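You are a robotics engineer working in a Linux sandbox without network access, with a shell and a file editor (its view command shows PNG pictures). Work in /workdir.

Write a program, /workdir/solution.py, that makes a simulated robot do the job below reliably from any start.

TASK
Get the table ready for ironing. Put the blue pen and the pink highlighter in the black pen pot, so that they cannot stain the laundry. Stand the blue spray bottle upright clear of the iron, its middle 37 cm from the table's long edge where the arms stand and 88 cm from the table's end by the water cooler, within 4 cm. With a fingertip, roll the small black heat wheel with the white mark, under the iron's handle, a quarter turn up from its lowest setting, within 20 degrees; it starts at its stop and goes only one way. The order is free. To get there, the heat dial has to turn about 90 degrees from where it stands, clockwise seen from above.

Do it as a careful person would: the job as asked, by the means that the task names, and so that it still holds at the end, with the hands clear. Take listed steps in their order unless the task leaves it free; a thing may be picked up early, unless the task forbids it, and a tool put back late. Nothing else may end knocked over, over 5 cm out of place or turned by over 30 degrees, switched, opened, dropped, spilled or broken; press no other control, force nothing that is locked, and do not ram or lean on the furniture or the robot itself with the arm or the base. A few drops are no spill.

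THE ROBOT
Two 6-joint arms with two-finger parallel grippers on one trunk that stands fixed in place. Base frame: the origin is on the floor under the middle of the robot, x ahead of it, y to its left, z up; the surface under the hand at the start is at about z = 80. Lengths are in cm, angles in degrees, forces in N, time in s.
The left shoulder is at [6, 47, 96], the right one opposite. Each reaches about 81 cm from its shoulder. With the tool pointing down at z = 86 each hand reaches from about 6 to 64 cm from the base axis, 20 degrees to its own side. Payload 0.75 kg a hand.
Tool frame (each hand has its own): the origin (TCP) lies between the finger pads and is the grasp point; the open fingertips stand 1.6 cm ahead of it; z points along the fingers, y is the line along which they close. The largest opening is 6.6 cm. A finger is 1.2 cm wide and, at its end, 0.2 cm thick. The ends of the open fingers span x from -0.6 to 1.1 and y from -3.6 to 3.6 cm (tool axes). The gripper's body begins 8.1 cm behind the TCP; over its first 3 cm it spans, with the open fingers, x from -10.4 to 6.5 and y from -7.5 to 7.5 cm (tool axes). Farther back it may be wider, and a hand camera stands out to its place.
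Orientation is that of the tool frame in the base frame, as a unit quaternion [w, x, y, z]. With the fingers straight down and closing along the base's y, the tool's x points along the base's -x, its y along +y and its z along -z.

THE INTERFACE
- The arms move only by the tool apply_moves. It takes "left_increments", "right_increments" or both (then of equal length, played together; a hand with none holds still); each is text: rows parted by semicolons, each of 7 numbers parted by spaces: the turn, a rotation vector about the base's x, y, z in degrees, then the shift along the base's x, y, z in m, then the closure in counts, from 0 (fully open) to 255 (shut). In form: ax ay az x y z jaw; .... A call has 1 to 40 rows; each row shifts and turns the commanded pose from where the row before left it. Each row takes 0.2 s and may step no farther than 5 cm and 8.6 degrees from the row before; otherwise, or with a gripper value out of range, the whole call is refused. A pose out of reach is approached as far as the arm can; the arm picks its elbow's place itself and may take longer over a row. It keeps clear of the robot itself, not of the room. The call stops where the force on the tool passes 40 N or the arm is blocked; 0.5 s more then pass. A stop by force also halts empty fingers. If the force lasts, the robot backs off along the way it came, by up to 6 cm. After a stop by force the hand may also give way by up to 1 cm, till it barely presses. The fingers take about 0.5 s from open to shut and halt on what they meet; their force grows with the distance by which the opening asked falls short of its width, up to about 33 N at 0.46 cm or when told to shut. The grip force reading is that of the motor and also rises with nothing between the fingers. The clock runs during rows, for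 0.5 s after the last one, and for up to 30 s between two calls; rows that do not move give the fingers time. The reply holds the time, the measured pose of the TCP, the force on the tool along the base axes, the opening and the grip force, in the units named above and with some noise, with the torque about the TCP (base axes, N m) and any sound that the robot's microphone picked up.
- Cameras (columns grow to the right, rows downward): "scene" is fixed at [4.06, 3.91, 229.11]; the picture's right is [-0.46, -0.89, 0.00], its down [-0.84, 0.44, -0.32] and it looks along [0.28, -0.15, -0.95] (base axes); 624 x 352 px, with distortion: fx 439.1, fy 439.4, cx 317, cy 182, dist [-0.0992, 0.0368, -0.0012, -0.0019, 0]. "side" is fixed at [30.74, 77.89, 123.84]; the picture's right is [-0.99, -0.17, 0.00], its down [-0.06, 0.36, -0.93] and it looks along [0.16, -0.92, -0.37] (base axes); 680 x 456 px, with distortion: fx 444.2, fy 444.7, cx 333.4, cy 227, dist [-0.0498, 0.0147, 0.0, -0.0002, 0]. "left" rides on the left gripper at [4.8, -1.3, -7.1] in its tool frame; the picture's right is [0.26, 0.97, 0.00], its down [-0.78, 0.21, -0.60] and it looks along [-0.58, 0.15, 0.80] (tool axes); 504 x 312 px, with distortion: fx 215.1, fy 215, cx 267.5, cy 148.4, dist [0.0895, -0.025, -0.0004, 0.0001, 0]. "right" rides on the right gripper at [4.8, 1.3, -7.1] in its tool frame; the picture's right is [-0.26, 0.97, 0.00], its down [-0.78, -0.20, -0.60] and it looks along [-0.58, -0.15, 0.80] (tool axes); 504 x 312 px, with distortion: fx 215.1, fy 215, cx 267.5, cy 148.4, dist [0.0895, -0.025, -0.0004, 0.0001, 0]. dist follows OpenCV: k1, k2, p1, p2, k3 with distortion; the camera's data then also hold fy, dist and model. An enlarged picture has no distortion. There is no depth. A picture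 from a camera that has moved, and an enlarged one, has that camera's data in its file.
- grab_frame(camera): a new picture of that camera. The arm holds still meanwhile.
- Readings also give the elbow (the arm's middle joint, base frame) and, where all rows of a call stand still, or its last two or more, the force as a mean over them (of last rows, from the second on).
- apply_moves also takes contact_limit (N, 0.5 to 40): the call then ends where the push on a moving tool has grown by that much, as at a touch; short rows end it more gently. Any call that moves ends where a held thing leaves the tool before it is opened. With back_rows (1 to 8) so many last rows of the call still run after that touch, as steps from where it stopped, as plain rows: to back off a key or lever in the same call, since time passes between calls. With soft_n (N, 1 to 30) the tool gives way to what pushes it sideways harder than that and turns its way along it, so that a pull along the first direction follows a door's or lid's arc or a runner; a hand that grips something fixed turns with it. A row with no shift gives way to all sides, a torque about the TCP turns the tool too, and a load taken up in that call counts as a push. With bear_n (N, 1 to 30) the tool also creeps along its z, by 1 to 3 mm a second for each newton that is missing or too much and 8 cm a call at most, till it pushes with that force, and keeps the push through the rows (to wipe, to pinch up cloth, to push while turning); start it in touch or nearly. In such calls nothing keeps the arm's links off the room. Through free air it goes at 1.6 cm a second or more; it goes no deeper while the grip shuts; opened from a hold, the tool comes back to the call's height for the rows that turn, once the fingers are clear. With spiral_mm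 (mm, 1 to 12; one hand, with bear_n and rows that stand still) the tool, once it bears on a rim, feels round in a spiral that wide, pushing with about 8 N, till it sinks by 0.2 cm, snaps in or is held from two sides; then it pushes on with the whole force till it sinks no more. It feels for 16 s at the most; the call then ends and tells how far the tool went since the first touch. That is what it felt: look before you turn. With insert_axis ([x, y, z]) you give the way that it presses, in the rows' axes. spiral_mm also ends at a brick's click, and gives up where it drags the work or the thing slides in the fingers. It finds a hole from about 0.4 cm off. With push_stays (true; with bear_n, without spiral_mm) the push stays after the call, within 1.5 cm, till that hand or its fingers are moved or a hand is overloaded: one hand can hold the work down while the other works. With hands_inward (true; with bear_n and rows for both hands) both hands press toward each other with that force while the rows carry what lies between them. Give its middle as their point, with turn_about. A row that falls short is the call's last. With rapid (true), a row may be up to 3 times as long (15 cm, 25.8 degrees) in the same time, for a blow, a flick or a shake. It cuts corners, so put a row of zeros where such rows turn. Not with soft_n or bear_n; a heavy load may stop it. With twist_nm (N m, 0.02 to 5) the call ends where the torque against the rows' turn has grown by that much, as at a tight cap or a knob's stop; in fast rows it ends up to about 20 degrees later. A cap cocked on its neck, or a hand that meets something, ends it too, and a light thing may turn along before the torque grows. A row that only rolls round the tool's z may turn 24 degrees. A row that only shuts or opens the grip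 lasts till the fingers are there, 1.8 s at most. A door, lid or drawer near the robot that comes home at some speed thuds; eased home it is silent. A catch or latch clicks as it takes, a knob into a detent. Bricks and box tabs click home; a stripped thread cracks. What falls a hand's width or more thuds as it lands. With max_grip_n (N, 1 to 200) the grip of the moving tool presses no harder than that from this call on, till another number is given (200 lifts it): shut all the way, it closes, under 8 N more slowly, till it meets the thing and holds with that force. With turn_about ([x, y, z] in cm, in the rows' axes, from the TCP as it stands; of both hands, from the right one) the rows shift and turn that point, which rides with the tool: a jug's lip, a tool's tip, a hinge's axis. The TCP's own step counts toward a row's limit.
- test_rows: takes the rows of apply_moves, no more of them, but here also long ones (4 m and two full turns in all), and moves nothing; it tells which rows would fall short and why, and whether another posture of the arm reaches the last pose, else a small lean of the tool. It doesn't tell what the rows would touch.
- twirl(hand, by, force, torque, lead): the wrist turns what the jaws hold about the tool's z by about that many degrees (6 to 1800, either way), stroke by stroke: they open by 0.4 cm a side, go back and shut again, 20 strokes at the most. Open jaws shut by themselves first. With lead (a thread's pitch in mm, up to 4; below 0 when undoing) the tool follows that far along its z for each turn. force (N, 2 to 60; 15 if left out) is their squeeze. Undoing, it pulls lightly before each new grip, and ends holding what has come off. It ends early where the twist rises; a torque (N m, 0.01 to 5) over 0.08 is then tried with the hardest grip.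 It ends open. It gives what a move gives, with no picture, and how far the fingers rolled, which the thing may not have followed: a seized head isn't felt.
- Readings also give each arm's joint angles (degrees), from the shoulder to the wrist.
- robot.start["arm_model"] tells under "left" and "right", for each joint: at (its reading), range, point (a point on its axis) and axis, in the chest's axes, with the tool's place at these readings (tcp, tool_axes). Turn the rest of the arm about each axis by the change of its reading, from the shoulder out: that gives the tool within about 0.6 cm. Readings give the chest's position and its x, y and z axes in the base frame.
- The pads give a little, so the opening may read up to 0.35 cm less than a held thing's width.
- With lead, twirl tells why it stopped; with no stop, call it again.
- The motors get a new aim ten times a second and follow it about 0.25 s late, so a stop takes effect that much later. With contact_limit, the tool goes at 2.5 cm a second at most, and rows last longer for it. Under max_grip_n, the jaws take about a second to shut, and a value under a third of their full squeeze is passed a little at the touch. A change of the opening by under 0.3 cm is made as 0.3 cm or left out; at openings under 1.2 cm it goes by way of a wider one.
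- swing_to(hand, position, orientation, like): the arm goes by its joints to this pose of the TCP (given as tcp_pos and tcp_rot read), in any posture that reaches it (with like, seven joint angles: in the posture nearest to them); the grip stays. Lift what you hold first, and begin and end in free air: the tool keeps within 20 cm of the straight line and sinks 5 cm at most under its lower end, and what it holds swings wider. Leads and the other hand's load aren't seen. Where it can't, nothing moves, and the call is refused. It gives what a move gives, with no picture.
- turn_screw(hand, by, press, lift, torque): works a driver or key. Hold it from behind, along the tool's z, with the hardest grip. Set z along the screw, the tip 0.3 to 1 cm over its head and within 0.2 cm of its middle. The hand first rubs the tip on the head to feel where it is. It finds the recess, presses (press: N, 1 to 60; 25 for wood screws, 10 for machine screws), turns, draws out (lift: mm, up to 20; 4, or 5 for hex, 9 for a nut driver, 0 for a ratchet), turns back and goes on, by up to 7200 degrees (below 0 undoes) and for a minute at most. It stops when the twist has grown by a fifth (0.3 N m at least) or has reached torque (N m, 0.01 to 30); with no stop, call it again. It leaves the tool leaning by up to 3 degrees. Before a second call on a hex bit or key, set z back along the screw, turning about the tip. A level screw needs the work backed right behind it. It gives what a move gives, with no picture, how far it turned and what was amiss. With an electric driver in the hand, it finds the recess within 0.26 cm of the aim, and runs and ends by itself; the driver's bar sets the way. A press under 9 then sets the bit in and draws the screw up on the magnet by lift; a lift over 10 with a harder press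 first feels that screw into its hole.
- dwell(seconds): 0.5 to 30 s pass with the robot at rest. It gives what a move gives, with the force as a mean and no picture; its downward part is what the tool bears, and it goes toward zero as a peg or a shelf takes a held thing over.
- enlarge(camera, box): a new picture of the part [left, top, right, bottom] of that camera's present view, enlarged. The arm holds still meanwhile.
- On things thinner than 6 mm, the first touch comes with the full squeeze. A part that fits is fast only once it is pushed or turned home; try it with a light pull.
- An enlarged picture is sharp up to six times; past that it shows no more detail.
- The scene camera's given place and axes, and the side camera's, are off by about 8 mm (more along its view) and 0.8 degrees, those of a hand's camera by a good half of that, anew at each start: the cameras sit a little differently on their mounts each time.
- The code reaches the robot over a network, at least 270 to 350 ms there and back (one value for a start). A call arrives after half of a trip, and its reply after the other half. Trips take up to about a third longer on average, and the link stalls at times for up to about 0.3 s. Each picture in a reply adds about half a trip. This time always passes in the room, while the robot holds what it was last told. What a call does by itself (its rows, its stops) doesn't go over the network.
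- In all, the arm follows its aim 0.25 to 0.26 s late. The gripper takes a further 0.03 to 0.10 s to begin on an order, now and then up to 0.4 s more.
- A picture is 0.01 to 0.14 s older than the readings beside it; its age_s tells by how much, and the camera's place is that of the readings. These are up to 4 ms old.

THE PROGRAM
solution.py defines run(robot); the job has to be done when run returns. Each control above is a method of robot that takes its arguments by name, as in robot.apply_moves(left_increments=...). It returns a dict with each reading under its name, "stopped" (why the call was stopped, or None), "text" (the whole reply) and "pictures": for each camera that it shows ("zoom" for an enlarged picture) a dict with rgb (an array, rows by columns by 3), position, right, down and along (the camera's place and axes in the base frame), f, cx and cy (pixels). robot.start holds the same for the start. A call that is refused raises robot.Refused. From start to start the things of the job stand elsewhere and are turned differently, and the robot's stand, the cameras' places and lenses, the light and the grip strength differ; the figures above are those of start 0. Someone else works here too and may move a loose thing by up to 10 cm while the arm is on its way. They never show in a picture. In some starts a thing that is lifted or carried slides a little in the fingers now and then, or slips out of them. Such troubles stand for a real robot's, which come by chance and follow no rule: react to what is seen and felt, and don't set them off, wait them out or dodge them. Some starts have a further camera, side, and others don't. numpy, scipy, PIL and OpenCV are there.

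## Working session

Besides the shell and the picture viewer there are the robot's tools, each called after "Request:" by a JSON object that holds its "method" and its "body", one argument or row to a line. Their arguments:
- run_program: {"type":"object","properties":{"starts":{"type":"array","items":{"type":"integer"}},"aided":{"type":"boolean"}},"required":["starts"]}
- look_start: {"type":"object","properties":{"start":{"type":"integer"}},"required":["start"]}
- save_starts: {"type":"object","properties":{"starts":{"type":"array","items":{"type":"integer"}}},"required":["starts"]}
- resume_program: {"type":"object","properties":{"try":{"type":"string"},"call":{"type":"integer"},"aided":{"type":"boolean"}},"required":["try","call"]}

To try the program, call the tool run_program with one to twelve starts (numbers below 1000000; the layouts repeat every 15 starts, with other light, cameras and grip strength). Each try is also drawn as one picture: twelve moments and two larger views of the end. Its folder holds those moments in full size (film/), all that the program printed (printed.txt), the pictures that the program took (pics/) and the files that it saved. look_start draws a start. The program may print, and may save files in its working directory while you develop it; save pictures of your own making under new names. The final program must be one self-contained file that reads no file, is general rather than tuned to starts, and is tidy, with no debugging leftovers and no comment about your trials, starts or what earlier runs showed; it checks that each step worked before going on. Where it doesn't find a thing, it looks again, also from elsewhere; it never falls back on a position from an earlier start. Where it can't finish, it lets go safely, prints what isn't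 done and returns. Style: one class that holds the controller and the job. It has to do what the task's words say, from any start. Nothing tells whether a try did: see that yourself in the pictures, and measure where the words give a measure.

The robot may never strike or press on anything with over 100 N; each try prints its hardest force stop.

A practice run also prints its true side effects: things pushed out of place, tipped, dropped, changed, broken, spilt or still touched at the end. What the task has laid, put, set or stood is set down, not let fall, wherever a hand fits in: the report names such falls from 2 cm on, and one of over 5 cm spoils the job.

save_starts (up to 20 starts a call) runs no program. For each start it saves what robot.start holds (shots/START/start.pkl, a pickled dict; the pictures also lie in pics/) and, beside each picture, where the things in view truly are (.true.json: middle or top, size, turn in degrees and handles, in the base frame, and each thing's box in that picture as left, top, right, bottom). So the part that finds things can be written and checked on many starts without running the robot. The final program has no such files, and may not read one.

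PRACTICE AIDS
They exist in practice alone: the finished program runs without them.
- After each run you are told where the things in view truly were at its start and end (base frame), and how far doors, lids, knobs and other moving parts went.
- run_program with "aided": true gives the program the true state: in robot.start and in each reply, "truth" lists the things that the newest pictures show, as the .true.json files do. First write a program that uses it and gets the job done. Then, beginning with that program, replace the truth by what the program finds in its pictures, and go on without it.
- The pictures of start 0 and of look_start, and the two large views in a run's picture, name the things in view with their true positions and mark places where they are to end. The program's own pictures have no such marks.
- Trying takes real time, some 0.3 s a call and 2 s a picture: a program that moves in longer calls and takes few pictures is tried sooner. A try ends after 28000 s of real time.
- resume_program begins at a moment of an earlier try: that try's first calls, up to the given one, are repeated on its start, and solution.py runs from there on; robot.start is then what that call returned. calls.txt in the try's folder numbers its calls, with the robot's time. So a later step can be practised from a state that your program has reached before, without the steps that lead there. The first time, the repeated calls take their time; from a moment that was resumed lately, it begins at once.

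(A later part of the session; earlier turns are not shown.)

Request:
{"method": "run_program", "body": {
  "starts": [68,69,70,71,72,73,74,75,76,77,78,79],
  "aided": true
}}

```text
start 68: the program ran to its end; ended at 465 s after 239 calls; force stops 0; side effects: none; picture: runs/027_start68/film.png
truly, at the start (base frame, cm): heat dial middle [69.0, -21.0, 86.3], turned to 0.0 degrees (shut 0.0, open 210.0); pen middle [49.9, 32.4, 80.5], turned -43.0 degrees; pen pot middle [40.9, 12.8, 84.9], turned -137.0 degrees; highlighter middle [42.5, -32.4, 80.8], turned -176.0 degrees; blue spray bottle middle [51.0, -5.0, 86.9], turned -90.0 degrees; packing table top [84.0, 17.0, 80.0], turned -90.0 degrees; strip of tape middle [36.5, -79.8, 80.0], turned -90.0 degrees; trigger middle [51.0, -1.5, 94.3], turned to -0.0 degrees (shut 0.0, open 20.0); spray head middle [51.0, -3.9, 89.5], turned -90.0 degrees; strip of tape middle [42.5, -79.8, 80.0], turned -90.0 degrees; strip of tape middle [48.5, -79.8, 80.0], turned -90.0 degrees
truly, at the end (base frame, cm): heat dial middle [69.0, -21.0, 86.3], turned to 83.8 degrees (shut 0.0, open 210.0); pen middle [41.6, 12.4, 86.3], turned 106.0 degrees; pen pot middle [40.7, 12.7, 84.9], turned -138.0 degrees; highlighter middle [40.2, 13.4, 86.0], turned -125.0 degrees; blue spray bottle middle [60.2, 27.7, 86.9], turned -49.0 degrees; packing table top [84.0, 17.0, 80.0], turned -90.0 degrees; strip of tape middle [36.5, -79.8, 80.0], turned -90.0 degrees; strip of tape middle [42.5, -79.8, 80.0], turned -90.0 degrees; strip of tape middle [48.5, -79.8, 80.0], turned -90.0 degrees
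truly, parts that move: heat dial turns from 0 (shut) to 210 (open) degrees: 0 at the start, 0 to 83.8 on the way, 83.8 at the end; trigger turns from 0 (shut) to 20 (open) degrees: -0 at the start, -0 to -0 on the way, -0 at the end
Setback: the highlighter is no longer where it was seen
The table is ready for ironing.

start 69: the program ran to its end; ended at 482 s after 257 calls; force stops 0; side effects: none; picture: runs/027_start69/film.png
truly, at the start (base frame, cm): heat dial middle [74.0, -21.0, 86.3], turned to 0.0 degrees (shut 0.0, open 210.0); pen middle [47.2, 36.9, 80.5], turned 42.0 degrees; pen pot middle [46.6, 2.4, 84.9], turned 5.0 degrees; highlighter middle [41.7, -26.9, 80.8], turned -30.0 degrees; blue spray bottle middle [56.0, -5.0, 86.9], turned -90.0 degrees; packing table top [89.0, 17.0, 80.0], turned -90.0 degrees; strip of tape middle [41.5, -79.8, 80.0], turned -90.0 degrees; strip of tape middle [47.5, -79.8, 80.0], turned -90.0 degrees; strip of tape middle [53.5, -79.8, 80.0], turned -90.0 degrees; trigger middle [56.0, -1.5, 94.3], turned to -0.0 degrees (shut 0.0, open 20.0); spray head middle [56.0, -3.9, 89.5], turned -90.0 degrees
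truly, at the end (base frame, cm): heat dial middle [74.0, -21.0, 86.3], turned to 96.4 degrees (shut 0.0, open 210.0); pen middle [46.7, 1.3, 86.3], turned -35.0 degrees; pen pot middle [46.6, 2.4, 84.9], turned 5.0 degrees; highlighter middle [47.8, 3.1, 86.3], turned 44.0 degrees; blue spray bottle middle [65.8, 26.8, 86.9], turned -1.0 degrees; packing table top [89.0, 17.0, 80.0], turned -90.0 degrees; strip of tape middle [41.5, -79.8, 80.0], turned -90.0 degrees; strip of tape middle [47.5, -79.8, 80.0], turned -90.0 degrees
truly, parts that move: heat dial turns from 0 (shut) to 210 (open) degrees: 0 at the start, 0 to 96.4 on the way, 96.4 at the end; trigger turns from 0 (shut) to 20 (open) degrees: -0 at the start, -0 to -0 on the way, -0 at the end
Setback: something has been moved
The table is ready for ironing.

start 70: the program ran to its end; ended at 477 s after 228 calls; force stops 0; side effects: none; picture: runs/027_start70/film.png
truly, at the start (base frame, cm): heat dial middle [69.0, -16.0, 86.3], turned to 0.0 degrees (shut 0.0, open 210.0); pen middle [41.4, 21.9, 80.5], turned -171.0 degrees; pen pot middle [40.6, 5.6, 84.9], turned 172.0 degrees; highlighter middle [41.1, -22.3, 80.8], turned 35.0 degrees; blue spray bottle middle [51.0, 0.0, 86.9], turned -90.0 degrees; packing table top [84.0, 22.0, 80.0], turned -90.0 degrees; trigger middle [51.0, 3.5, 94.3], turned to -0.0 degrees (shut 0.0, open 20.0); spray head middle [51.0, 1.1, 89.5], turned -90.0 degrees
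truly, at the end (base frame, cm): heat dial middle [69.2, -16.2, 86.3], turned to 83.9 degrees (shut 0.0, open 210.0); pen middle [41.3, 5.2, 86.2], turned -7.0 degrees; pen pot middle [40.6, 5.6, 84.9], turned 172.0 degrees; highlighter middle [40.9, 7.0, 86.4], turned 83.0 degrees; blue spray bottle middle [60.6, 31.5, 86.9], turned -14.0 degrees; packing table top [84.0, 22.0, 80.0], turned -90.0 degrees; strip of tape middle [36.5, -74.8, 80.0], turned -90.0 degrees; strip of tape middle [42.5, -74.8, 80.0], turned -90.0 degrees; strip of tape middle [48.5, -74.8, 80.0], turned -90.0 degrees
truly, parts that move: heat dial turns from 0 (shut) to 210 (open) degrees: 0 at the start, 0 to 83.9 on the way, 83.9 at the end; trigger turns from 0 (shut) to 20 (open) degrees: -0 at the start, -0 to -0 on the way, -0 at the end
Setback: something has been moved
The table is ready for ironing.

start 71: the program ran to its end; ended at 478 s after 242 calls; force stops 0; side effects: none; picture: runs/027_start71/film.png
truly, at the start (base frame, cm): heat dial middle [69.0, -26.0, 86.3], turned to 0.0 degrees (shut 0.0, open 210.0); pen middle [44.6, 19.0, 80.5], turned -6.0 degrees; pen pot middle [48.6, 9.2, 84.9], turned 148.0 degrees; highlighter middle [34.0, -20.4, 80.8], turned 111.0 degrees; blue spray bottle middle [51.0, -10.0, 86.9], turned -90.0 degrees; packing table top [84.0, 12.0, 80.0], turned -90.0 degrees; strip of tape middle [36.5, -84.8, 80.0], turned -90.0 degrees; trigger middle [51.0, -6.5, 94.3], turned to -0.0 degrees (shut 0.0, open 20.0); strip of tape middle [42.5, -84.8, 80.0], turned -90.0 degrees; spray head middle [51.0, -8.9, 89.5], turned -90.0 degrees; strip of tape middle [48.5, -84.8, 80.0], turned -90.0 degrees
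truly, at the end (base frame, cm): heat dial middle [69.0, -26.0, 86.3], turned to 93.1 degrees (shut 0.0, open 210.0); pen middle [49.1, 9.5, 86.3], turned 170.0 degrees; pen pot middle [48.5, 9.1, 84.9], turned 149.0 degrees; highlighter middle [47.6, 7.6, 86.4], turned -120.0 degrees; blue spray bottle middle [61.2, 22.0, 86.9], turned -50.0 degrees; packing table top [84.0, 12.0, 80.0], turned -90.0 degrees; strip of tape middle [36.5, -84.8, 80.0], turned -90.0 degrees; strip of tape middle [42.5, -84.8, 80.0], turned -90.0 degrees; strip of tape middle [48.5, -84.8, 80.0], turned -90.0 degrees
truly, parts that move: heat dial turns from 0 (shut) to 210 (open) degrees: 0 at the start, 0 to 93.1 on the way, 93.1 at the end; trigger turns from 0 (shut) to 20 (open) degrees: -0 at the start, -0 to -0 on the way, -0 at the end
Setback: something has been moved
The table is ready for ironing.

start 72: the program ran to its end; ended at 555 s after 286 calls; force stops 0; side effects: none; picture: runs/027_start72/film.png
truly, at the start (base frame, cm): heat dial middle [69.0, -16.0, 86.3], turned to 0.0 degrees (shut 0.0, open 210.0); pen middle [43.8, 39.8, 80.5], turned -98.0 degrees; pen pot middle [43.7, 17.8, 84.9], turned -73.0 degrees; highlighter middle [35.6, -17.6, 80.8], turned 159.0 degrees; blue spray bottle middle [51.0, 0.0, 86.9], turned -90.0 degrees; packing table top [84.0, 22.0, 80.0], turned -90.0 degrees; trigger middle [51.0, 3.5, 94.3], turned to -0.0 degrees (shut 0.0, open 20.0); strip of tape middle [36.5, -74.8, 80.0], turned -90.0 degrees; spray head middle [51.0, 1.1, 89.5], turned -90.0 degrees; strip of tape middle [42.5, -74.8, 80.0], turned -90.0 degrees; strip of tape middle [48.5, -74.8, 80.0], turned -90.0 degrees; creased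 handkerchief middle [65.8, -56.3, 80.1], its own corners [[51.8, -43.6, 80.1], [52.8, -68.4, 80.2], [78.2, -68.1, 80.1], [77.3, -43.2, 80.1]], 100% lying open
truly, at the end (base frame, cm): heat dial middle [69.0, -16.0, 86.3], turned to 84.0 degrees (shut 0.0, open 210.0); pen middle [44.5, 18.4, 86.3], turned 151.0 degrees; pen pot middle [43.7, 17.8, 84.9], turned -73.0 degrees; highlighter middle [44.8, 16.6, 86.4], turned 140.0 degrees; blue spray bottle middle [61.1, 31.7, 86.9], turned -13.0 degrees; packing table top [84.0, 22.0, 80.0], turned -90.0 degrees; strip of tape middle [36.5, -74.8, 80.0], turned -90.0 degrees; strip of tape middle [42.5, -74.8, 80.0], turned -90.0 degrees; strip of tape middle [48.5, -74.8, 80.0], turned -90.0 degrees
truly, parts that move: heat dial turns from 0 (shut) to 210 (open) degrees: 0 at the start, 0 to 84 on the way, 84 at the end; trigger turns from 0 (shut) to 20 (open) degrees: -0 at the start, -0 to -0 on the way, -0 at the end
The table is ready for ironing.

start 73: the program ran to its end; ended at 430 s after 233 calls; force stops 0; side effects: none; picture: runs/027_start73/film.png
truly, at the start (base frame, cm): heat dial middle [74.0, -21.0, 86.3], turned to 0.0 degrees (shut 0.0, open 210.0); pen middle [49.8, 29.6, 80.5], turned 44.0 degrees; pen pot middle [45.0, 10.2, 84.9], turned -14.0 degrees; highlighter middle [46.6, -14.7, 80.8], turned -153.0 degrees; blue spray bottle middle [56.0, -5.0, 86.9], turned -90.0 degrees; packing table top [89.0, 17.0, 80.0], turned -90.0 degrees; strip of tape middle [41.5, -79.8, 80.0], turned -90.0 degrees; strip of tape middle [47.5, -79.8, 80.0], turned -90.0 degrees; trigger middle [56.0, -1.5, 94.3], turned to -0.0 degrees (shut 0.0, open 20.0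); spray head middle [56.0, -3.9, 89.5], turned -90.0 degrees; strip of tape middle [53.5, -79.8, 80.0], turned -90.0 degrees
truly, at the end (base frame, cm): heat dial middle [74.0, -21.0, 86.3], turned to 85.3 degrees (shut 0.0, open 210.0); pen middle [44.5, 8.9, 86.4], turned 129.0 degrees; pen pot middle [45.2, 10.1, 84.9], turned -16.0 degrees; highlighter middle [45.3, 10.3, 85.9], turned 78.0 degrees; blue spray bottle middle [65.3, 27.0, 86.9], turned -2.0 degrees; packing table top [89.0, 17.0, 80.0], turned -90.0 degrees; strip of tape middle [41.5, -79.8, 80.0], turned -90.0 degrees; strip of tape middle [47.5, -79.8, 80.0], turned -90.0 degrees
truly, parts that move: heat dial turns from 0 (shut) to 210 (open) degrees: 0 at the start, 0 to 85.3 on the way, 85.3 at the end; trigger turns from 0 (shut) to 20 (open) degrees: -0 at the start, -0 to -0 on the way, -0 at the end
The table is ready for ironing.

start 74: the program ran to its end; ended at 508 s after 262 calls; force stops 0; side effects: none; picture: runs/027_start74/film.png
truly, at the start (base frame, cm): heat dial middle [69.0, -21.0, 86.3], turned to 0.0 degrees (shut 0.0, open 210.0); pen middle [49.6, 26.9, 80.5], turned 89.0 degrees; pen pot middle [46.2, 12.7, 84.9], turned 161.0 degrees; highlighter middle [34.7, -25.6, 80.8], turned -42.0 degrees; blue spray bottle middle [51.0, -5.0, 86.9], turned -90.0 degrees; packing table top [84.0, 17.0, 80.0], turned -90.0 degrees; strip of tape middle [36.5, -79.8, 80.0], turned -90.0 degrees; trigger middle [51.0, -1.5, 94.3], turned to -0.0 degrees (shut 0.0, open 20.0); spray head middle [51.0, -3.9, 89.5], turned -90.0 degrees; strip of tape middle [42.5, -79.8, 80.0], turned -90.0 degrees; strip of tape middle [48.5, -79.8, 80.0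], turned -90.0 degrees
truly, at the end (base frame, cm): heat dial middle [69.0, -21.0, 86.3], turned to 85.6 degrees (shut 0.0, open 210.0); pen middle [46.9, 12.6, 86.4], turned -43.0 degrees; pen pot middle [46.3, 12.6, 84.9], turned 160.0 degrees; highlighter middle [48.1, 13.4, 86.5], turned -177.0 degrees; blue spray bottle middle [59.8, 27.2, 86.9], turned 0.0 degrees; packing table top [84.0, 17.0, 80.0], turned -90.0 degrees; strip of tape middle [36.5, -79.8, 80.0], turned -90.0 degrees; strip of tape middle [42.5, -79.8, 80.0], turned -90.0 degrees; strip of tape middle [48.5, -79.8, 80.0], turned -90.0 degrees
truly, parts that move: heat dial turns from 0 (shut) to 210 (open) degrees: 0 at the start, 0 to 85.6 on the way, 85.6 at the end; trigger turns from 0 (shut) to 20 (open) degrees: -0 at the start, -0 to -0 on the way, -0 at the end
Setback: the bottle slipped out of the fingers
Setback: the highlighter is no longer where it was seen
The table is ready for ironing.

start 75: the program ran to its end; ended at 554 s after 303 calls; force stops 0; side effects: none; picture: runs/027_start75/film.png
truly, at the start (base frame, cm): heat dial middle [69.0, -21.0, 86.3], turned to 0.0 degrees (shut 0.0, open 210.0); pen middle [40.1, 27.9, 80.5], turned -149.0 degrees; pen pot middle [44.5, 16.5, 84.9], turned 171.0 degrees; highlighter middle [44.7, -4.3, 80.8], turned 91.0 degrees; blue spray bottle middle [51.0, -5.0, 86.9], turned -90.0 degrees; packing table top [84.0, 17.0, 80.0], turned -90.0 degrees; trigger middle [51.0, -1.5, 94.3], turned to -0.0 degrees (shut 0.0, open 20.0); spray head middle [51.0, -3.9, 89.5], turned -90.0 degrees; strip of tape middle [36.5, -79.8, 80.0], turned -90.0 degrees; strip of tape middle [42.5, -79.8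, 80.0], turned -90.0 degrees; strip of tape middle [48.5, -79.8, 80.0], turned -90.0 degrees
truly, at the end (base frame, cm): heat dial middle [69.0, -21.0, 86.3], turned to 83.4 degrees (shut 0.0, open 210.0); pen middle [45.3, 17.4, 86.4], turned 159.0 degrees; pen pot middle [44.5, 16.5, 84.9], turned 171.0 degrees; highlighter middle [45.8, 15.6, 86.4], turned 166.0 degrees; blue spray bottle middle [60.5, 26.2, 86.9], turned -49.0 degrees; packing table top [84.0, 17.0, 80.0], turned -90.0 degrees; strip of tape middle [36.5, -79.8, 80.0], turned -90.0 degrees; strip of tape middle [42.5, -79.8, 80.0], turned -90.0 degrees; strip of tape middle [48.5, -79.8, 80.0], turned -90.0 degrees
truly, parts that move: heat dial turns from 0 (shut) to 210 (open) degrees: 0 at the start, 0 to 83.4 on the way, 83.4 at the end; trigger turns from 0 (shut) to 20 (open) degrees: -0 at the start, -0 to -0 on the way, -0 at the end
The table is ready for ironing.

start 76: the program ran to its end; ended at 434 s after 224 calls; force stops 1, the hardest at 40 N; side effects: none; picture: runs/027_start76/film.png
truly, at the start (base frame, cm): heat dial middle [69.0, -31.0, 86.3], turned to 0.0 degrees (shut 0.0, open 210.0); pen middle [38.6, 15.6, 80.5], turned -73.0 degrees; pen pot middle [46.0, -3.5, 84.9], turned 37.0 degrees; highlighter middle [33.5, -22.8, 80.8], turned 52.0 degrees; blue spray bottle middle [51.0, -15.0, 86.9], turned -90.0 degrees; packing table top [84.0, 7.0, 80.0], turned -90.0 degrees; spray head middle [51.0, -13.9, 89.5], turned -90.0 degrees; trigger middle [51.0, -11.5, 94.3], turned to -0.0 degrees (shut 0.0, open 20.0)
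truly, at the end (base frame, cm): heat dial middle [69.0, -31.0, 86.3], turned to 84.3 degrees (shut 0.0, open 210.0); pen middle [46.5, -4.4, 86.3], turned 51.0 degrees; pen pot middle [46.0, -3.5, 84.9], turned 37.0 degrees; highlighter middle [45.4, -3.4, 86.0], turned -80.0 degrees; blue spray bottle middle [61.5, 19.9, 86.9], turned -13.0 degrees; packing table top [84.0, 7.0, 80.0], turned -90.0 degrees; strip of tape middle [36.5, -89.8, 80.0], turned -90.0 degrees
truly, parts that move: heat dial turns from 0 (shut) to 210 (open) degrees: 0 at the start, 0 to 84.3 on the way, 84.3 at the end; trigger turns from 0 (shut) to 20 (open) degrees: -0 at the start, -0 to -0 on the way, -0 at the end
The table is ready for ironing.

start 77: the program ran to its end; ended at 416 s after 222 calls; force stops 0; side effects: none; picture: runs/027_start77/film.png
truly, at the start (base frame, cm): heat dial middle [69.0, -21.0, 86.3], turned to 0.0 degrees (shut 0.0, open 210.0); pen middle [48.3, 34.1, 80.5], turned 100.0 degrees; pen pot middle [42.4, 8.4, 84.9], turned 173.0 degrees; highlighter middle [31.9, -21.3, 80.8], turned -103.0 degrees; blue spray bottle middle [51.0, -5.0, 86.9], turned -90.0 degrees; packing table top [84.0, 17.0, 80.0], turned -90.0 degrees; strip of tape middle [36.5, -79.8, 80.0], turned -90.0 degrees; trigger middle [51.0, -1.5, 94.3], turned to -0.0 degrees (shut 0.0, open 20.0); spray head middle [51.0, -3.9, 89.5], turned -90.0 degrees; strip of tape middle [42.5, -79.8, 80.0], turned -90.0 degrees; strip of tape middle [48.5, -79.8, 80.0], turned -90.0 degrees; creased handkerchief middle [65.8, -61.3, 80.1], its own corners [[51.8, -48.6, 80.1], [52.8, -73.4, 80.2], [78.2, -73.1, 80.1], [77.3, -48.2, 80.1]], 100% lying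 open
truly, at the end (base frame, cm): heat dial middle [69.0, -21.0, 86.3], turned to 89.1 degrees (shut 0.0, open 210.0); pen middle [42.3, 7.6, 86.4], turned -57.0 degrees; pen pot middle [42.4, 8.4, 84.9], turned 173.0 degrees; highlighter middle [44.0, 7.3, 86.5], turned 150.0 degrees; blue spray bottle middle [60.7, 26.9, 86.9], turned -48.0 degrees; packing table top [84.0, 17.0, 80.0], turned -90.0 degrees; strip of tape middle [36.5, -79.8, 80.0], turned -90.0 degrees; strip of tape middle [42.5, -79.8, 80.0], turned -90.0 degrees; strip of tape middle [48.5, -79.8, 80.0], turned -90.0 degrees
truly, parts that move: heat dial turns from 0 (shut) to 210 (open) degrees: 0 at the start, 0 to 89.1 on the way, 89.1 at the end; trigger turns from 0 (shut) to 20 (open) degrees: -0 at the start, -0 to -0 on the way, -0 at the end
The table is ready for ironing.

start 78: the program ran to its end; ended at 470 s after 246 calls; force stops 0; side effects: none; picture: runs/027_start78/film.png
truly, at the start (base frame, cm): heat dial middle [69.0, -21.0, 86.3], turned to 0.0 degrees (shut 0.0, open 210.0); pen middle [48.5, 29.4, 80.5], turned 97.0 degrees; pen pot middle [45.2, 15.0, 84.9], turned -173.0 degrees; highlighter middle [42.8, -30.4, 80.8], turned 5.0 degrees; blue spray bottle middle [51.0, -5.0, 86.9], turned -90.0 degrees; packing table top [84.0, 17.0, 80.0], turned -90.0 degrees; strip of tape middle [36.5, -79.8, 80.0], turned -90.0 degrees; strip of tape middle [42.5, -79.8, 80.0], turned -90.0 degrees; strip of tape middle [48.5, -79.8, 80.0], turned -90.0 degrees; trigger middle [51.0, -1.5, 94.3], turned to -0.0 degrees (shut 0.0, open 20.0); spray head middle [51.0, -3.9, 89.5], turned -90.0 degrees
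truly, at the end (base frame, cm): heat dial middle [69.0, -21.0, 86.3], turned to 86.4 degrees (shut 0.0, open 210.0); pen middle [46.2, 15.8, 86.4], turned -21.0 degrees; pen pot middle [45.2, 15.0, 84.9], turned -173.0 degrees; highlighter middle [46.2, 14.4, 86.3], turned -16.0 degrees; blue spray bottle middle [60.7, 26.0, 86.9], turned -48.0 degrees; packing table top [84.0, 17.0, 80.0], turned -90.0 degrees; strip of tape middle [36.5, -79.8, 80.0], turned -90.0 degrees; strip of tape middle [42.5, -79.8, 80.0], turned -90.0 degrees; strip of tape middle [48.5, -79.8, 80.0], turned -90.0 degrees
truly, parts that move: heat dial turns from 0 (shut) to 210 (open) degrees: 0 at the start, 0 to 86.4 on the way, 86.4 at the end; trigger turns from 0 (shut) to 20 (open) degrees: -0 at the start, -0 to -0 on the way, -0 at the end
The table is ready for ironing.

start 79: the program ran to its end; ended at 478 s after 246 calls; force stops 0; side effects: none; picture: runs/027_start79/film.png
truly, at the start (base frame, cm): heat dial middle [69.0, -21.0, 86.3], turned to 0.0 degrees (shut 0.0, open 210.0); pen middle [33.5, 23.2, 80.5], turned 124.0 degrees; pen pot middle [43.5, 7.8, 84.9], turned 118.0 degrees; highlighter middle [36.4, -15.0, 80.8], turned 23.0 degrees; blue spray bottle middle [51.0, -5.0, 86.9], turned -90.0 degrees; packing table top [84.0, 17.0, 80.0], turned -90.0 degrees; strip of tape middle [36.5, -79.8, 80.0], turned -90.0 degrees; strip of tape middle [42.5, -79.8, 80.0], turned -90.0 degrees; trigger middle [51.0, -1.5, 94.3], turned to -0.0 degrees (shut 0.0, open 20.0); spray head middle [51.0, -3.9, 89.5], turned -90.0 degrees; strip of tape middle [48.5, -79.8, 80.0], turned -90.0 degrees
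truly, at the end (base frame, cm): heat dial middle [69.0, -21.0, 86.3], turned to 82.3 degrees (shut 0.0, open 210.0); pen middle [44.2, 7.4, 86.3], turned 4.0 degrees; pen pot middle [43.5, 7.8, 84.9], turned 118.0 degrees; highlighter middle [44.3, 9.1, 86.4], turned 57.0 degrees; blue spray bottle middle [61.1, 27.0, 86.9], turned -49.0 degrees; packing table top [84.0, 17.0, 80.0], turned -90.0 degrees; strip of tape middle [36.5, -79.8, 80.0], turned -90.0 degrees; strip of tape middle [42.5, -79.8, 80.0], turned -90.0 degrees; strip of tape middle [48.5, -79.8, 80.0], turned -90.0 degrees
truly, parts that move: heat dial turns from 0 (shut) to 210 (open) degrees: 0 at the start, 0 to 82.3 on the way, 82.3 at the end; trigger turns from 0 (shut) to 20 (open) degrees: -0 at the start, -0 to -0 on the way, -0 at the end
Setback: the highlighter is no longer where it was seen
The table is ready for ironing.
```

```bash
cd /workdir && cat dev/ar.sh && grep -n "STOP\|^>\|^= calib\|!!\|moved" runs/027_start76/dbg.txt | head -60
```

```text
#!/bin/bash
# ar.sh run start firstcall lastcall
grep -v "grab_frame\|enlarge\|^= find " /workdir/runs/$1_start$2/dbg.txt | sed 's/  */ /g; s/\[ /[/g; s/ \]/]/g; s/p-90.0 r-*180//; s/ F \[/ F[/; s/ tool \[[^]]*\]//' | cut -c1-170 | awk -v a=$3 -v b=$4 '/^ #[0-9]+/{n=substr($1,2)+0} n>=a && n<=b'
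1:> travel left <28.13 62.47 112.00 h35 p90.0 r0> 
3:> travel right <28.11 -62.51 112.00 h-35 p90.0 r-0> 
13:> travel left <37.19 28.98 110.00 h-30 p90.0 r0> 
16:> travel left <42.78 16.12 106.00 h-40 p85.0 r-75> 
19:> travel left <62.20 20.78 107.00 h-25 p35.0 r-160> 
22:> travel left <38.78 24.04 106.00 h-35 p80.0 r80> 
26:> travel left <48.91 10.98 107.00 h-40 p45.0 r160> 
29:> travel left <66.15 25.09 107.00 h-20 p40.0 r160> 
32:> travel left <28.13 62.47 112.00 h35 p90.0 r0> 
35:> travel right <37.17 -29.02 110.00 h30 p90.0 r-0> 
38:> travel right <42.76 -16.17 106.00 h40 p85.0 r75> 
41:> travel right <62.18 -20.82 107.00 h25 p35.0 r160> 
44:> travel right <38.76 -24.08 106.00 h35 p80.0 r-80> 
48:> travel right <48.89 -11.03 107.00 h40 p45.0 r-160> 
51:> travel right <66.13 -25.13 107.00 h20 p40.0 r-160> 
54:> travel right <28.11 -62.51 112.00 h-35 p90.0 r-0> 
57:= calibrate [pic:scene, pic:scene, pic:scene, pic:scene, pic:scene ..7] {left:[pic:left, pic:left, pic:left, pic:left, pic:left ..6], right:[pic:right, pic:right, pic:right, pic:right, pic:right ..6]} -> 0.17 13.3s
65:> travel left <35.84 89.57 106.00 h55 p75.0 r-0> 
68:> observe 
69:> travel left <28.13 62.47 112.00 h35 p90.0 r0> 
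83:> put_away bottle 
85:> take left bottle <0.30 0.00 17.10 h-164 p15.0 r-0> 
86:> travel left <48.45 -6.14 99.43 h-74 p15.0 r-0> 
88:> confirm left bottle 
98:> confirm left bottle 
109:        * moved bottle [ 51.  -15.   86.9 -90.    0.    0. ] -> [ 51.4 -15.2  87.  -77.    1.    0. ]
118:> set_down left False 
119:> carry_upright left <60.00 19.78 101.43 h-12 p15.2 r0> 
120:      #70 t153 l rows24 <51.40 -14.00 99.49 h-72 p17.1 r0> F [-15  13  -1] w 1.82 33 q [ 48  57  37  59  28 -65] STOP nd): the force on the tool passed its limit at 40  
129:> carry_upright left <60.00 19.78 101.43 h-12 p15.2 r0> 
139:> carry_upright left <60.00 19.78 101.43 h-12 p15.2 r0> 
156:> lower left <60.00 19.78 96.93 h-12 p15.2 r0> 
160:        * moved bottle [ 61.2  20.   87.  -13.    3.    0. ] -> [ 61.5  19.9  86.9 -13.    0.    0. ]
163:> observe 
164:> travel left <28.13 62.47 112.00 h35 p90.0 r0> 
178:> put_away highlighter 
180:> take right highlighter <4.90 -0.00 1.56 h180 p60.0 r180> 
181:> travel right <30.37 -26.83 90.56 h52 p60.0 r180> 
183:> confirm right highlighter 
196:> confirm right highlighter 
207:> lower right <30.45 -26.89 81.56 h52 p60.0 r180> 
216:> set_down right False 
217:> travel right <46.28 -2.28 104.16 h72 p40.4 r-0> 
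232:> lower right <46.28 -2.28 98.66 h72 p40.4 r-0> {firmest:4}
237:> lower right <46.06 -2.94 91.36 h72 p40.4 r-0> {firmest:4}
250:        * moved highlighter [ 46.6  -3.3  86.5 -94.   82.    0. ] -> [ 46.   -2.   86.4 -75.   73.    0. ]
253:> observe 
254:> travel right <28.11 -62.51 112.00 h-35 p90.0 r-0> 
269:> put_away pen 
271:> take left pen <-4.82 0.00 1.62 h0 p70.0 r180> 
272:> travel left <37.11 20.08 90.62 h-72 p70.0 r180> 
274:> confirm left pen 
285:> confirm left pen 
295:> lower left <36.96 20.03 81.62 h-72 p70.0 r180> 
303:> set_down left False 
304:> travel left <47.49 -3.97 105.23 h-72 p30.5 r0> 
318:> lower left <47.49 -3.97 99.73 h-72 p30.5 r0> {firmest:4}
323:> lower left <47.87 -3.06 92.43 h-72 p30.5 r0> {firmest:4}
326:        * moved highlighter [ 46.   -2.   86.4 -75.   73.    0. ] -> [ 46.1  -2.6  86.1 -76.   69.    0. ]
334:        * moved pen [ 48.6  -2.5  87.4 100.   82.    0. ] -> [46.5 -4.4 86.3 51.  76.   0. ]
```

```bash
cd /workdir && export OMP_NUM_THREADS=1 OPENBLAS_NUM_THREADS=1 && python dev/an.py 027 2>&1 | cut -c1-220 | head -90
```

```text
68 | off pen0.9 bot1.0 hig0.7 | wheel 46>53 26>31 | #128 highlighter 5.2 (confirm right highligh); #131 Setback: the highlighter is no longer where it was seen
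69 | off bot0.5 hig0.5 pen1.0 | wheel 46>37 46>33 18>27 | #65 bottle 0.2 (confirm left bottle); #125 pen 7.0 tilt108 (confirm left pen); #128 Setback: something has been moved
70 | off bot0.6 hig0.5 pen0.6 | wheel 46>46 39>35 | #118 pen 8.4 tilt72 (confirm left pen); #120 Setback: something has been moved
71 | off bot0.7 hig0.8 pen0.6 | wheel 46>49 32>44 | #65 bottle 0.3 (confirm left bottle); #91 highlighter 6.0 tilt36 (confirm right highligh); #93 Setback: something has been moved
72 | off bot0.4 hig0.3 pen0.3 | wheel 46>26 46>28 33>22 12>7 | #64 bottle 0.2 (confirm left bottle); #72 bottle 0.3 (lower left <60.07); HO:hig
73 | off bot0.9 hig0.4 pen0.5 | wheel 46>33 46>36 19>16 | #74 bottle 0.3 (lower left <64.94)
74 | off bot3.4 hig0.4 pen0.8 | wheel 46>55 19>30 | #66 Setback: the bottle slipped out of the fingers; #110 highlighter 9.6 tilt92 (confirm right highligh); #113 Setback: the highlighter is no longer where it was seen
75 | off bot0.9 hig0.5 pen0.7 | wheel 46>22 46>38 27>13 13>10 | HO:hig
76 | off bot0.8 hig0.6 pen0.6 | wheel 46>55 21>29 | #65 bottle 0.4 (confirm left bottle); #70 STOP; #83 bottle 0.3 (lower left <60.00)
77 | off bot1.1 hig0.3 pen0.6 | wheel 46>54 23>35 | #65 bottle 0.2 (confirm left bottle)
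78 | off bot0.7 hig0.7 pen0.6 | wheel 46>52 28>33 | #65 bottle 0.3 (confirm left bottle); #75 bottle 0.4 (lower left <60.44); HO:hig
79 | off bot0.7 hig0.5 pen0.9 | wheel 46>35 46>46 | #65 bottle 0.3 (confirm left bottle); #76 bottle 0.3 (lower left <59.95); #92 highlighter 5.6 (confirm right highligh); #95 Setback: the highlighter is no longer where 
```

```bash
cd /workdir && dev/ar.sh 027 76 54 86; echo; echo ======; dev/ar.sh 027 74 56 92
```

```text
 #58 t134 l rows35 <48.09 -6.40 99.26 h-74 p14.3 r0> F[-8 10 3] w 6.61 0 q [44 38 76 102 30 -113] 
> confirm left bottle 
= disturbed [50.85 -14.8 80.] bottle -> False 2.0s
 #61 t138 l rows3 <49.54 -10.20 97.88 h-75 p15.5 r-0> F[-15 17 4] w 6.61 0 q [46 46 61 89 28 -99] 
> confirm left bottle 
= disturbed [50.85 -14.8 80.] bottle -> False 2.1s
 #64 t143 l rows3 <50.92 -14.48 96.91 h-74 p15.4 r0> F[-19 19 5] w 6.61 0 q [48 58 40 72 26 -79] 
 #65 t146 l rows7 <50.86 -14.59 96.93 h-74 p15.2 r0> F[-13 15 6] w 1.82 33 q [48 59 39 71 26 -78] 
 * moved bottle [51. -15. 86.9 -90. 0. 0.] -> [51.4 -15.2 87. -77. 1. 0.]
 #66 t147 l rows5 <51.03 -14.70 99.93 h-74 p16.2 r-0> F[-18 16 -1] w 1.82 34 q [48 59 33 58 30 -64] 
 ~ in hand bottle [51.4 -15.3 90.] off [0.48 -0.54 0.1] yaw -77.0 tilt 1.0 exp 1
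 #67 t149 l rows2 <50.95 -14.70 100.13 h-74 p16.5 r0> F[3 -4 -4] w 1.82 33 q [48 59 32 57 30 -63] 
 ~ in hand bottle [51.4 -15.2 90.2] off [0.49 -0.51 0.1] yaw -77.0 tilt 0.0 exp 1
 #68 t150 l rows2 <50.94 -14.76 100.07 h-74 p15.7 r0> F[24 -20 -10] w 1.82 33 q [48 58 33 60 29 -65] 
 ~ in hand bottle [51.4 -15.4 90.1] off [0.5 -0.51 0.05] yaw -77.0 tilt 1.0 exp 1
 #69 t151 l rows2 <50.95 -14.68 100.80 h-74 p15.8 r-0> F[2 -1 -11] w 1.82 33 q [48 58 33 58 30 -63] 
 ~ in hand bottle [51.4 -15.3 90.9] off [0.51 -0.51 0.13] yaw -77.0 tilt 1.0 exp 1
> set_down left False 
> carry_upright left <60.00 19.78 101.43 h-12 p15.2 r0> 
 #70 t153 l rows24 <51.40 -14.00 99.49 h-72 p17.1 r0> F[-15 13 -1] w 1.82 33 q [48 57 37 59 28 -65] STOP nd): the force on the tool passed its limit at 40 
 ~ in hand bottle [51.8 -14.4 89.6] off [0.5 -0.5 0.13] yaw -75.0 tilt 1.0 exp 2
= disturbed [60.19 19.74 80.] None -> False 1.5s
> carry_upright left <60.00 19.78 101.43 h-12 p15.2 r0> 
 #73 t159 l rows24 <64.15 2.85 98.59 h-38 p17.3 r1> F[16 -7 -18] w 1.82 33 q [37 44 62 68 1 -71] 
 ~ in hand bottle [64.8 3.1 88.6] off [0.68 0.03 0.04] yaw -41.0 tilt 1.0 exp 2
= disturbed [60.19 19.74 80.] None -> False 1.7s
> carry_upright left <60.00 19.78 101.43 h-12 p15.2 r0> 
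 #76 t166 l rows10 <60.05 19.56 102.76 h-12 p15.0 r1> F[17 -12 -7] w 1.82 33 q [34 20 98 61 -25 -56] 
 ~ in hand bottle [61. 20. 92.9] off [0.69 0.32 0.16] yaw -14.0 tilt 2.0 exp 1
= disturbed [60.19 19.74 80.] None -> False 1.7s
= bring left <function IroningJob.set_down.<locals>.places at 0x7f0dc4681 -> <60.19 19.74 80.00 h-12 > 6.8s
 #79 t170 l rows1 <59.87 20.02 102.37 h-12 p14.6 r0> F[13 -9 -3] w 1.82 33 q [34 20 100 58 -25 -50] 
 ~ in hand bottle [60.9 20.2 92.5] off [0.75 0.29 0.15] yaw -14.0 tilt 3.0 exp 1
 #80 t171 l rows1 <59.87 20.02 102.44 h-12 p14.2 r0> F[0 -2 2] w 1.82 33 q [34 20 100 57 -26 -50] 
 ~ in hand bottle [60.9 20.2 92.6] off [0.68 0.3 0.18] yaw -14.0 tilt 3.0 exp 1
 #81 t172 l rows1 <59.91 20.01 101.96 h-12 p14.8 r0> F[-7 3 1] w 1.82 33 q [34 20 100 57 -26 -50] 
 ~ in hand bottle [60.9 20.3 92.1] off [0.72 0.35 0.16] yaw -14.0 tilt 2.0 exp 0
> lower left <60.00 19.78 96.93 h-12 p15.2 r0> 
 #82 t177 l rows20 <60.20 19.71 96.75 h-12 p14.1 r1> F[4 0 8] w 1.8 33 q [34 26 102 44 -31 -36] 
 ~ in hand bottle [61.2 20. 87.] off [0.61 0.35 0.27] yaw -13.0 tilt 3.0 exp 1
 #83 t180 l rows7 <60.20 19.71 96.76 h-11 p14.0 r1> F[-2 0 -1] w 6.59 0 q [34 26 102 44 -31 -36] 
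 * moved bottle [61.2 20. 87. -13. 3. 0.] -> [61.5 19.9 86.9 -13. 0. 0.]
 #84 t182 l rows8 <60.15 19.67 100.47 h-11 p16.7 r2> F[-1 0 -10] w 6.59 0 q [34 22 99 60 -25 -54] 
 #85 t184 l rows4 <60.31 19.43 103.76 h-12 p14.3 r1> F[-1 -1 -9] w 6.59 0 q [34 20 97 62 -24 -56] 
> observe 
> travel left <28.13 62.47 112.00 h35 p90.0 r0> 
 #86 t190 l rows21 <28.53 62.72 114.31 h10 p88.6 r-26> F[2 1 -6] w 6.59 0 q [-35 -15 90 0 103 0] 
> put_away highlighter 
= plan highlighter -> [right, <4.90 -0.00 1.56 h180 p60.0 r180>, False] 0.3s
> take right highlighter <4.90 -0.00 1.56 h180 p60.0 r180> 
> travel right <30.37 -26.83 90.56 h52 p60.0 r180> 

======
 #58 t131 l rows30 <49.55 2.61 101.45 h-84 p29.9 r-1> F[-19 11 -4] w 6.6 0 q [32 31 73 64 50 -83] 
> confirm left bottle 
= disturbed [51. -5.25 80.] bottle -> False 1.8s
 #61 t135 l rows3 <50.51 -1.01 99.14 h-83 p29.9 r-0> F[-19 15 -1] w 6.6 0 q [35 38 65 62 48 -80] 
> confirm left bottle 
= disturbed [51. -5.25 80.] bottle -> False 1.7s
 #64 t139 l rows3 <50.96 -4.93 97.00 h-83 p30.0 r-0> F[-20 17 -1] w 6.6 0 q [38 46 55 59 47 -75] 
 #65 t142 l rows7 <51.04 -5.01 96.98 h-83 p30.1 r0> F[-14 11 1] w 1.83 33 q [38 46 54 59 47 -75] 
 * moved bottle [51. -5. 86.9 -90. 0. 0.] -> [51.1 -5.1 86.9 -87. 0. 0.]
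 #66 t145 l rows5 <51.30 -5.22 100.39 h-83 p30.3 r-1> F[-8 5 -3] w 0.0 26 q [38 46 48 54 51 -66] STOP nd): the held thing left the tool; the commanded p 
 ~ in hand bottle [51.3 -5.6 86.9] off [0.09 -0.18 -3.41] yaw -81.0 tilt 0.0 exp 1
!! Setback: the bottle slipped out of the fingers
> recover 
 #67 t147 l rows7 <51.31 -5.21 100.41 h-83 p30.3 r-1> F[-3 2 0] w 1.49 0 q [38 46 47 54 51 -66] 
 #68 t150 l rows8 <51.42 -5.20 108.34 h-83 p29.6 r-0> F[-26 19 -9] w 1.49 0 q [38 48 29 46 61 -52] 
> observe 
> travel left <28.13 62.48 112.00 h35 p90.0 r0> 
 #69 t156 l rows25 <28.78 62.65 112.50 h34 p89.6 r-0> F[11 8 8] w 1.49 0 q [-35 -15 93 1 103 -1] 
> put_away bottle 
= plan bottle -> [left, <0.30 0.00 17.10 h180 p22.0 r0>, False] 2.0s
> take left bottle <0.30 0.00 17.10 h180 p22.0 r0> 
> travel left <50.17 2.67 100.47 h-83 p22.0 r-0> 
 #77 t172 l rows31 <49.36 2.60 100.44 h-83 p21.4 r-1> F[-10 7 1] w 6.6 0 q [32 30 81 81 48 -99] 
> confirm left bottle 
= disturbed [51.3 -5.9 80.] bottle -> False 1.8s
 #80 t176 l rows3 <50.55 -1.27 98.45 h-82 p22.1 r-0> F[-18 13 1] w 6.6 0 q [35 38 71 79 45 -96] 
> confirm left bottle 
= disturbed [51.3 -5.9 80.] bottle -> False 1.8s
 #83 t180 l rows3 <51.37 -5.70 96.99 h-82 p22.0 r-0> F[-18 16 2] w 6.6 0 q [38 46 59 75 43 -89] 
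 #84 t183 l rows7 <51.42 -5.78 97.05 h-82 p22.0 r0> F[-9 8 3] w 1.8 33 q [38 46 58 75 43 -89] 
 #85 t185 l rows5 <51.68 -5.88 98.74 h-83 p23.5 r-1> F[-9 6 -8] w 1.8 33 q [38 46 54 68 45 -79] 
 ~ in hand bottle [51.3 -5.5 88.6] off [-0.09 0.26 0.] yaw -80.0 tilt 2.0 exp 2
 #86 t186 l rows3 <51.64 -5.96 100.28 h-82 p23.1 r-1> F[-1 0 -10] w 1.8 33 q [38 46 53 67 45 -78] 
 ~ in hand bottle [51.4 -5.7 90.2] off [-0.1 0.18 0.07] yaw -81.0 tilt 1.0 exp 1
 #87 t188 l rows2 <51.46 -5.98 102.15 h-82 p21.4 r1> F[21 -17 -4] w 1.8 33 q [38 44 52 68 46 -79] 
 ~ in hand bottle [51.5 -6. 92.] off [-0.07 0.17 -0.] yaw -81.0 tilt 1.0 exp 1
> set_down left False 
> carry_upright left <60.31 27.14 101.55 h0 p22.0 r0> 
 #88 t194 l rows23 <60.36 26.33 103.69 h-2 p20.7 r4> F[18 -8 -4] w 1.8 33 q [29 15 100 -92 27 100] 
 ~ in hand bottle [60.1 26.9 93.5] off [-0.62 0.03 -0.06] yaw -3.0 tilt 3.0 exp 3
= disturbed [60.42 27.14 80.] None -> False 1.4s
= bring left <function IroningJob.set_down.<locals>.places at 0x7fc9bef23 -> <60.42 27.14 80.00 h-0 > 2.5s
 #91 t198 l rows2 <60.01 27.16 102.95 h0 p20.9 r-0> F[9 -5 1] w 1.8 34 q [29 15 101 -94 28 106] 
 ~ in hand bottle [59.7 27.1 92.7] off [-0.61 0.02 -0.1] yaw 0.0 tilt 1.0 exp 1
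 #92 t199 l rows1 <60.16 27.35 102.58 h0 p20.9 r-0> F[-2 -1 2] w 1.8 33 q [28 15 102 -95 28 108] 
 ~ in hand bottle [59.8 27.3 92.4] off [-0.65 0.04 -0.03] yaw 0.0 tilt 1.0 exp 1
```

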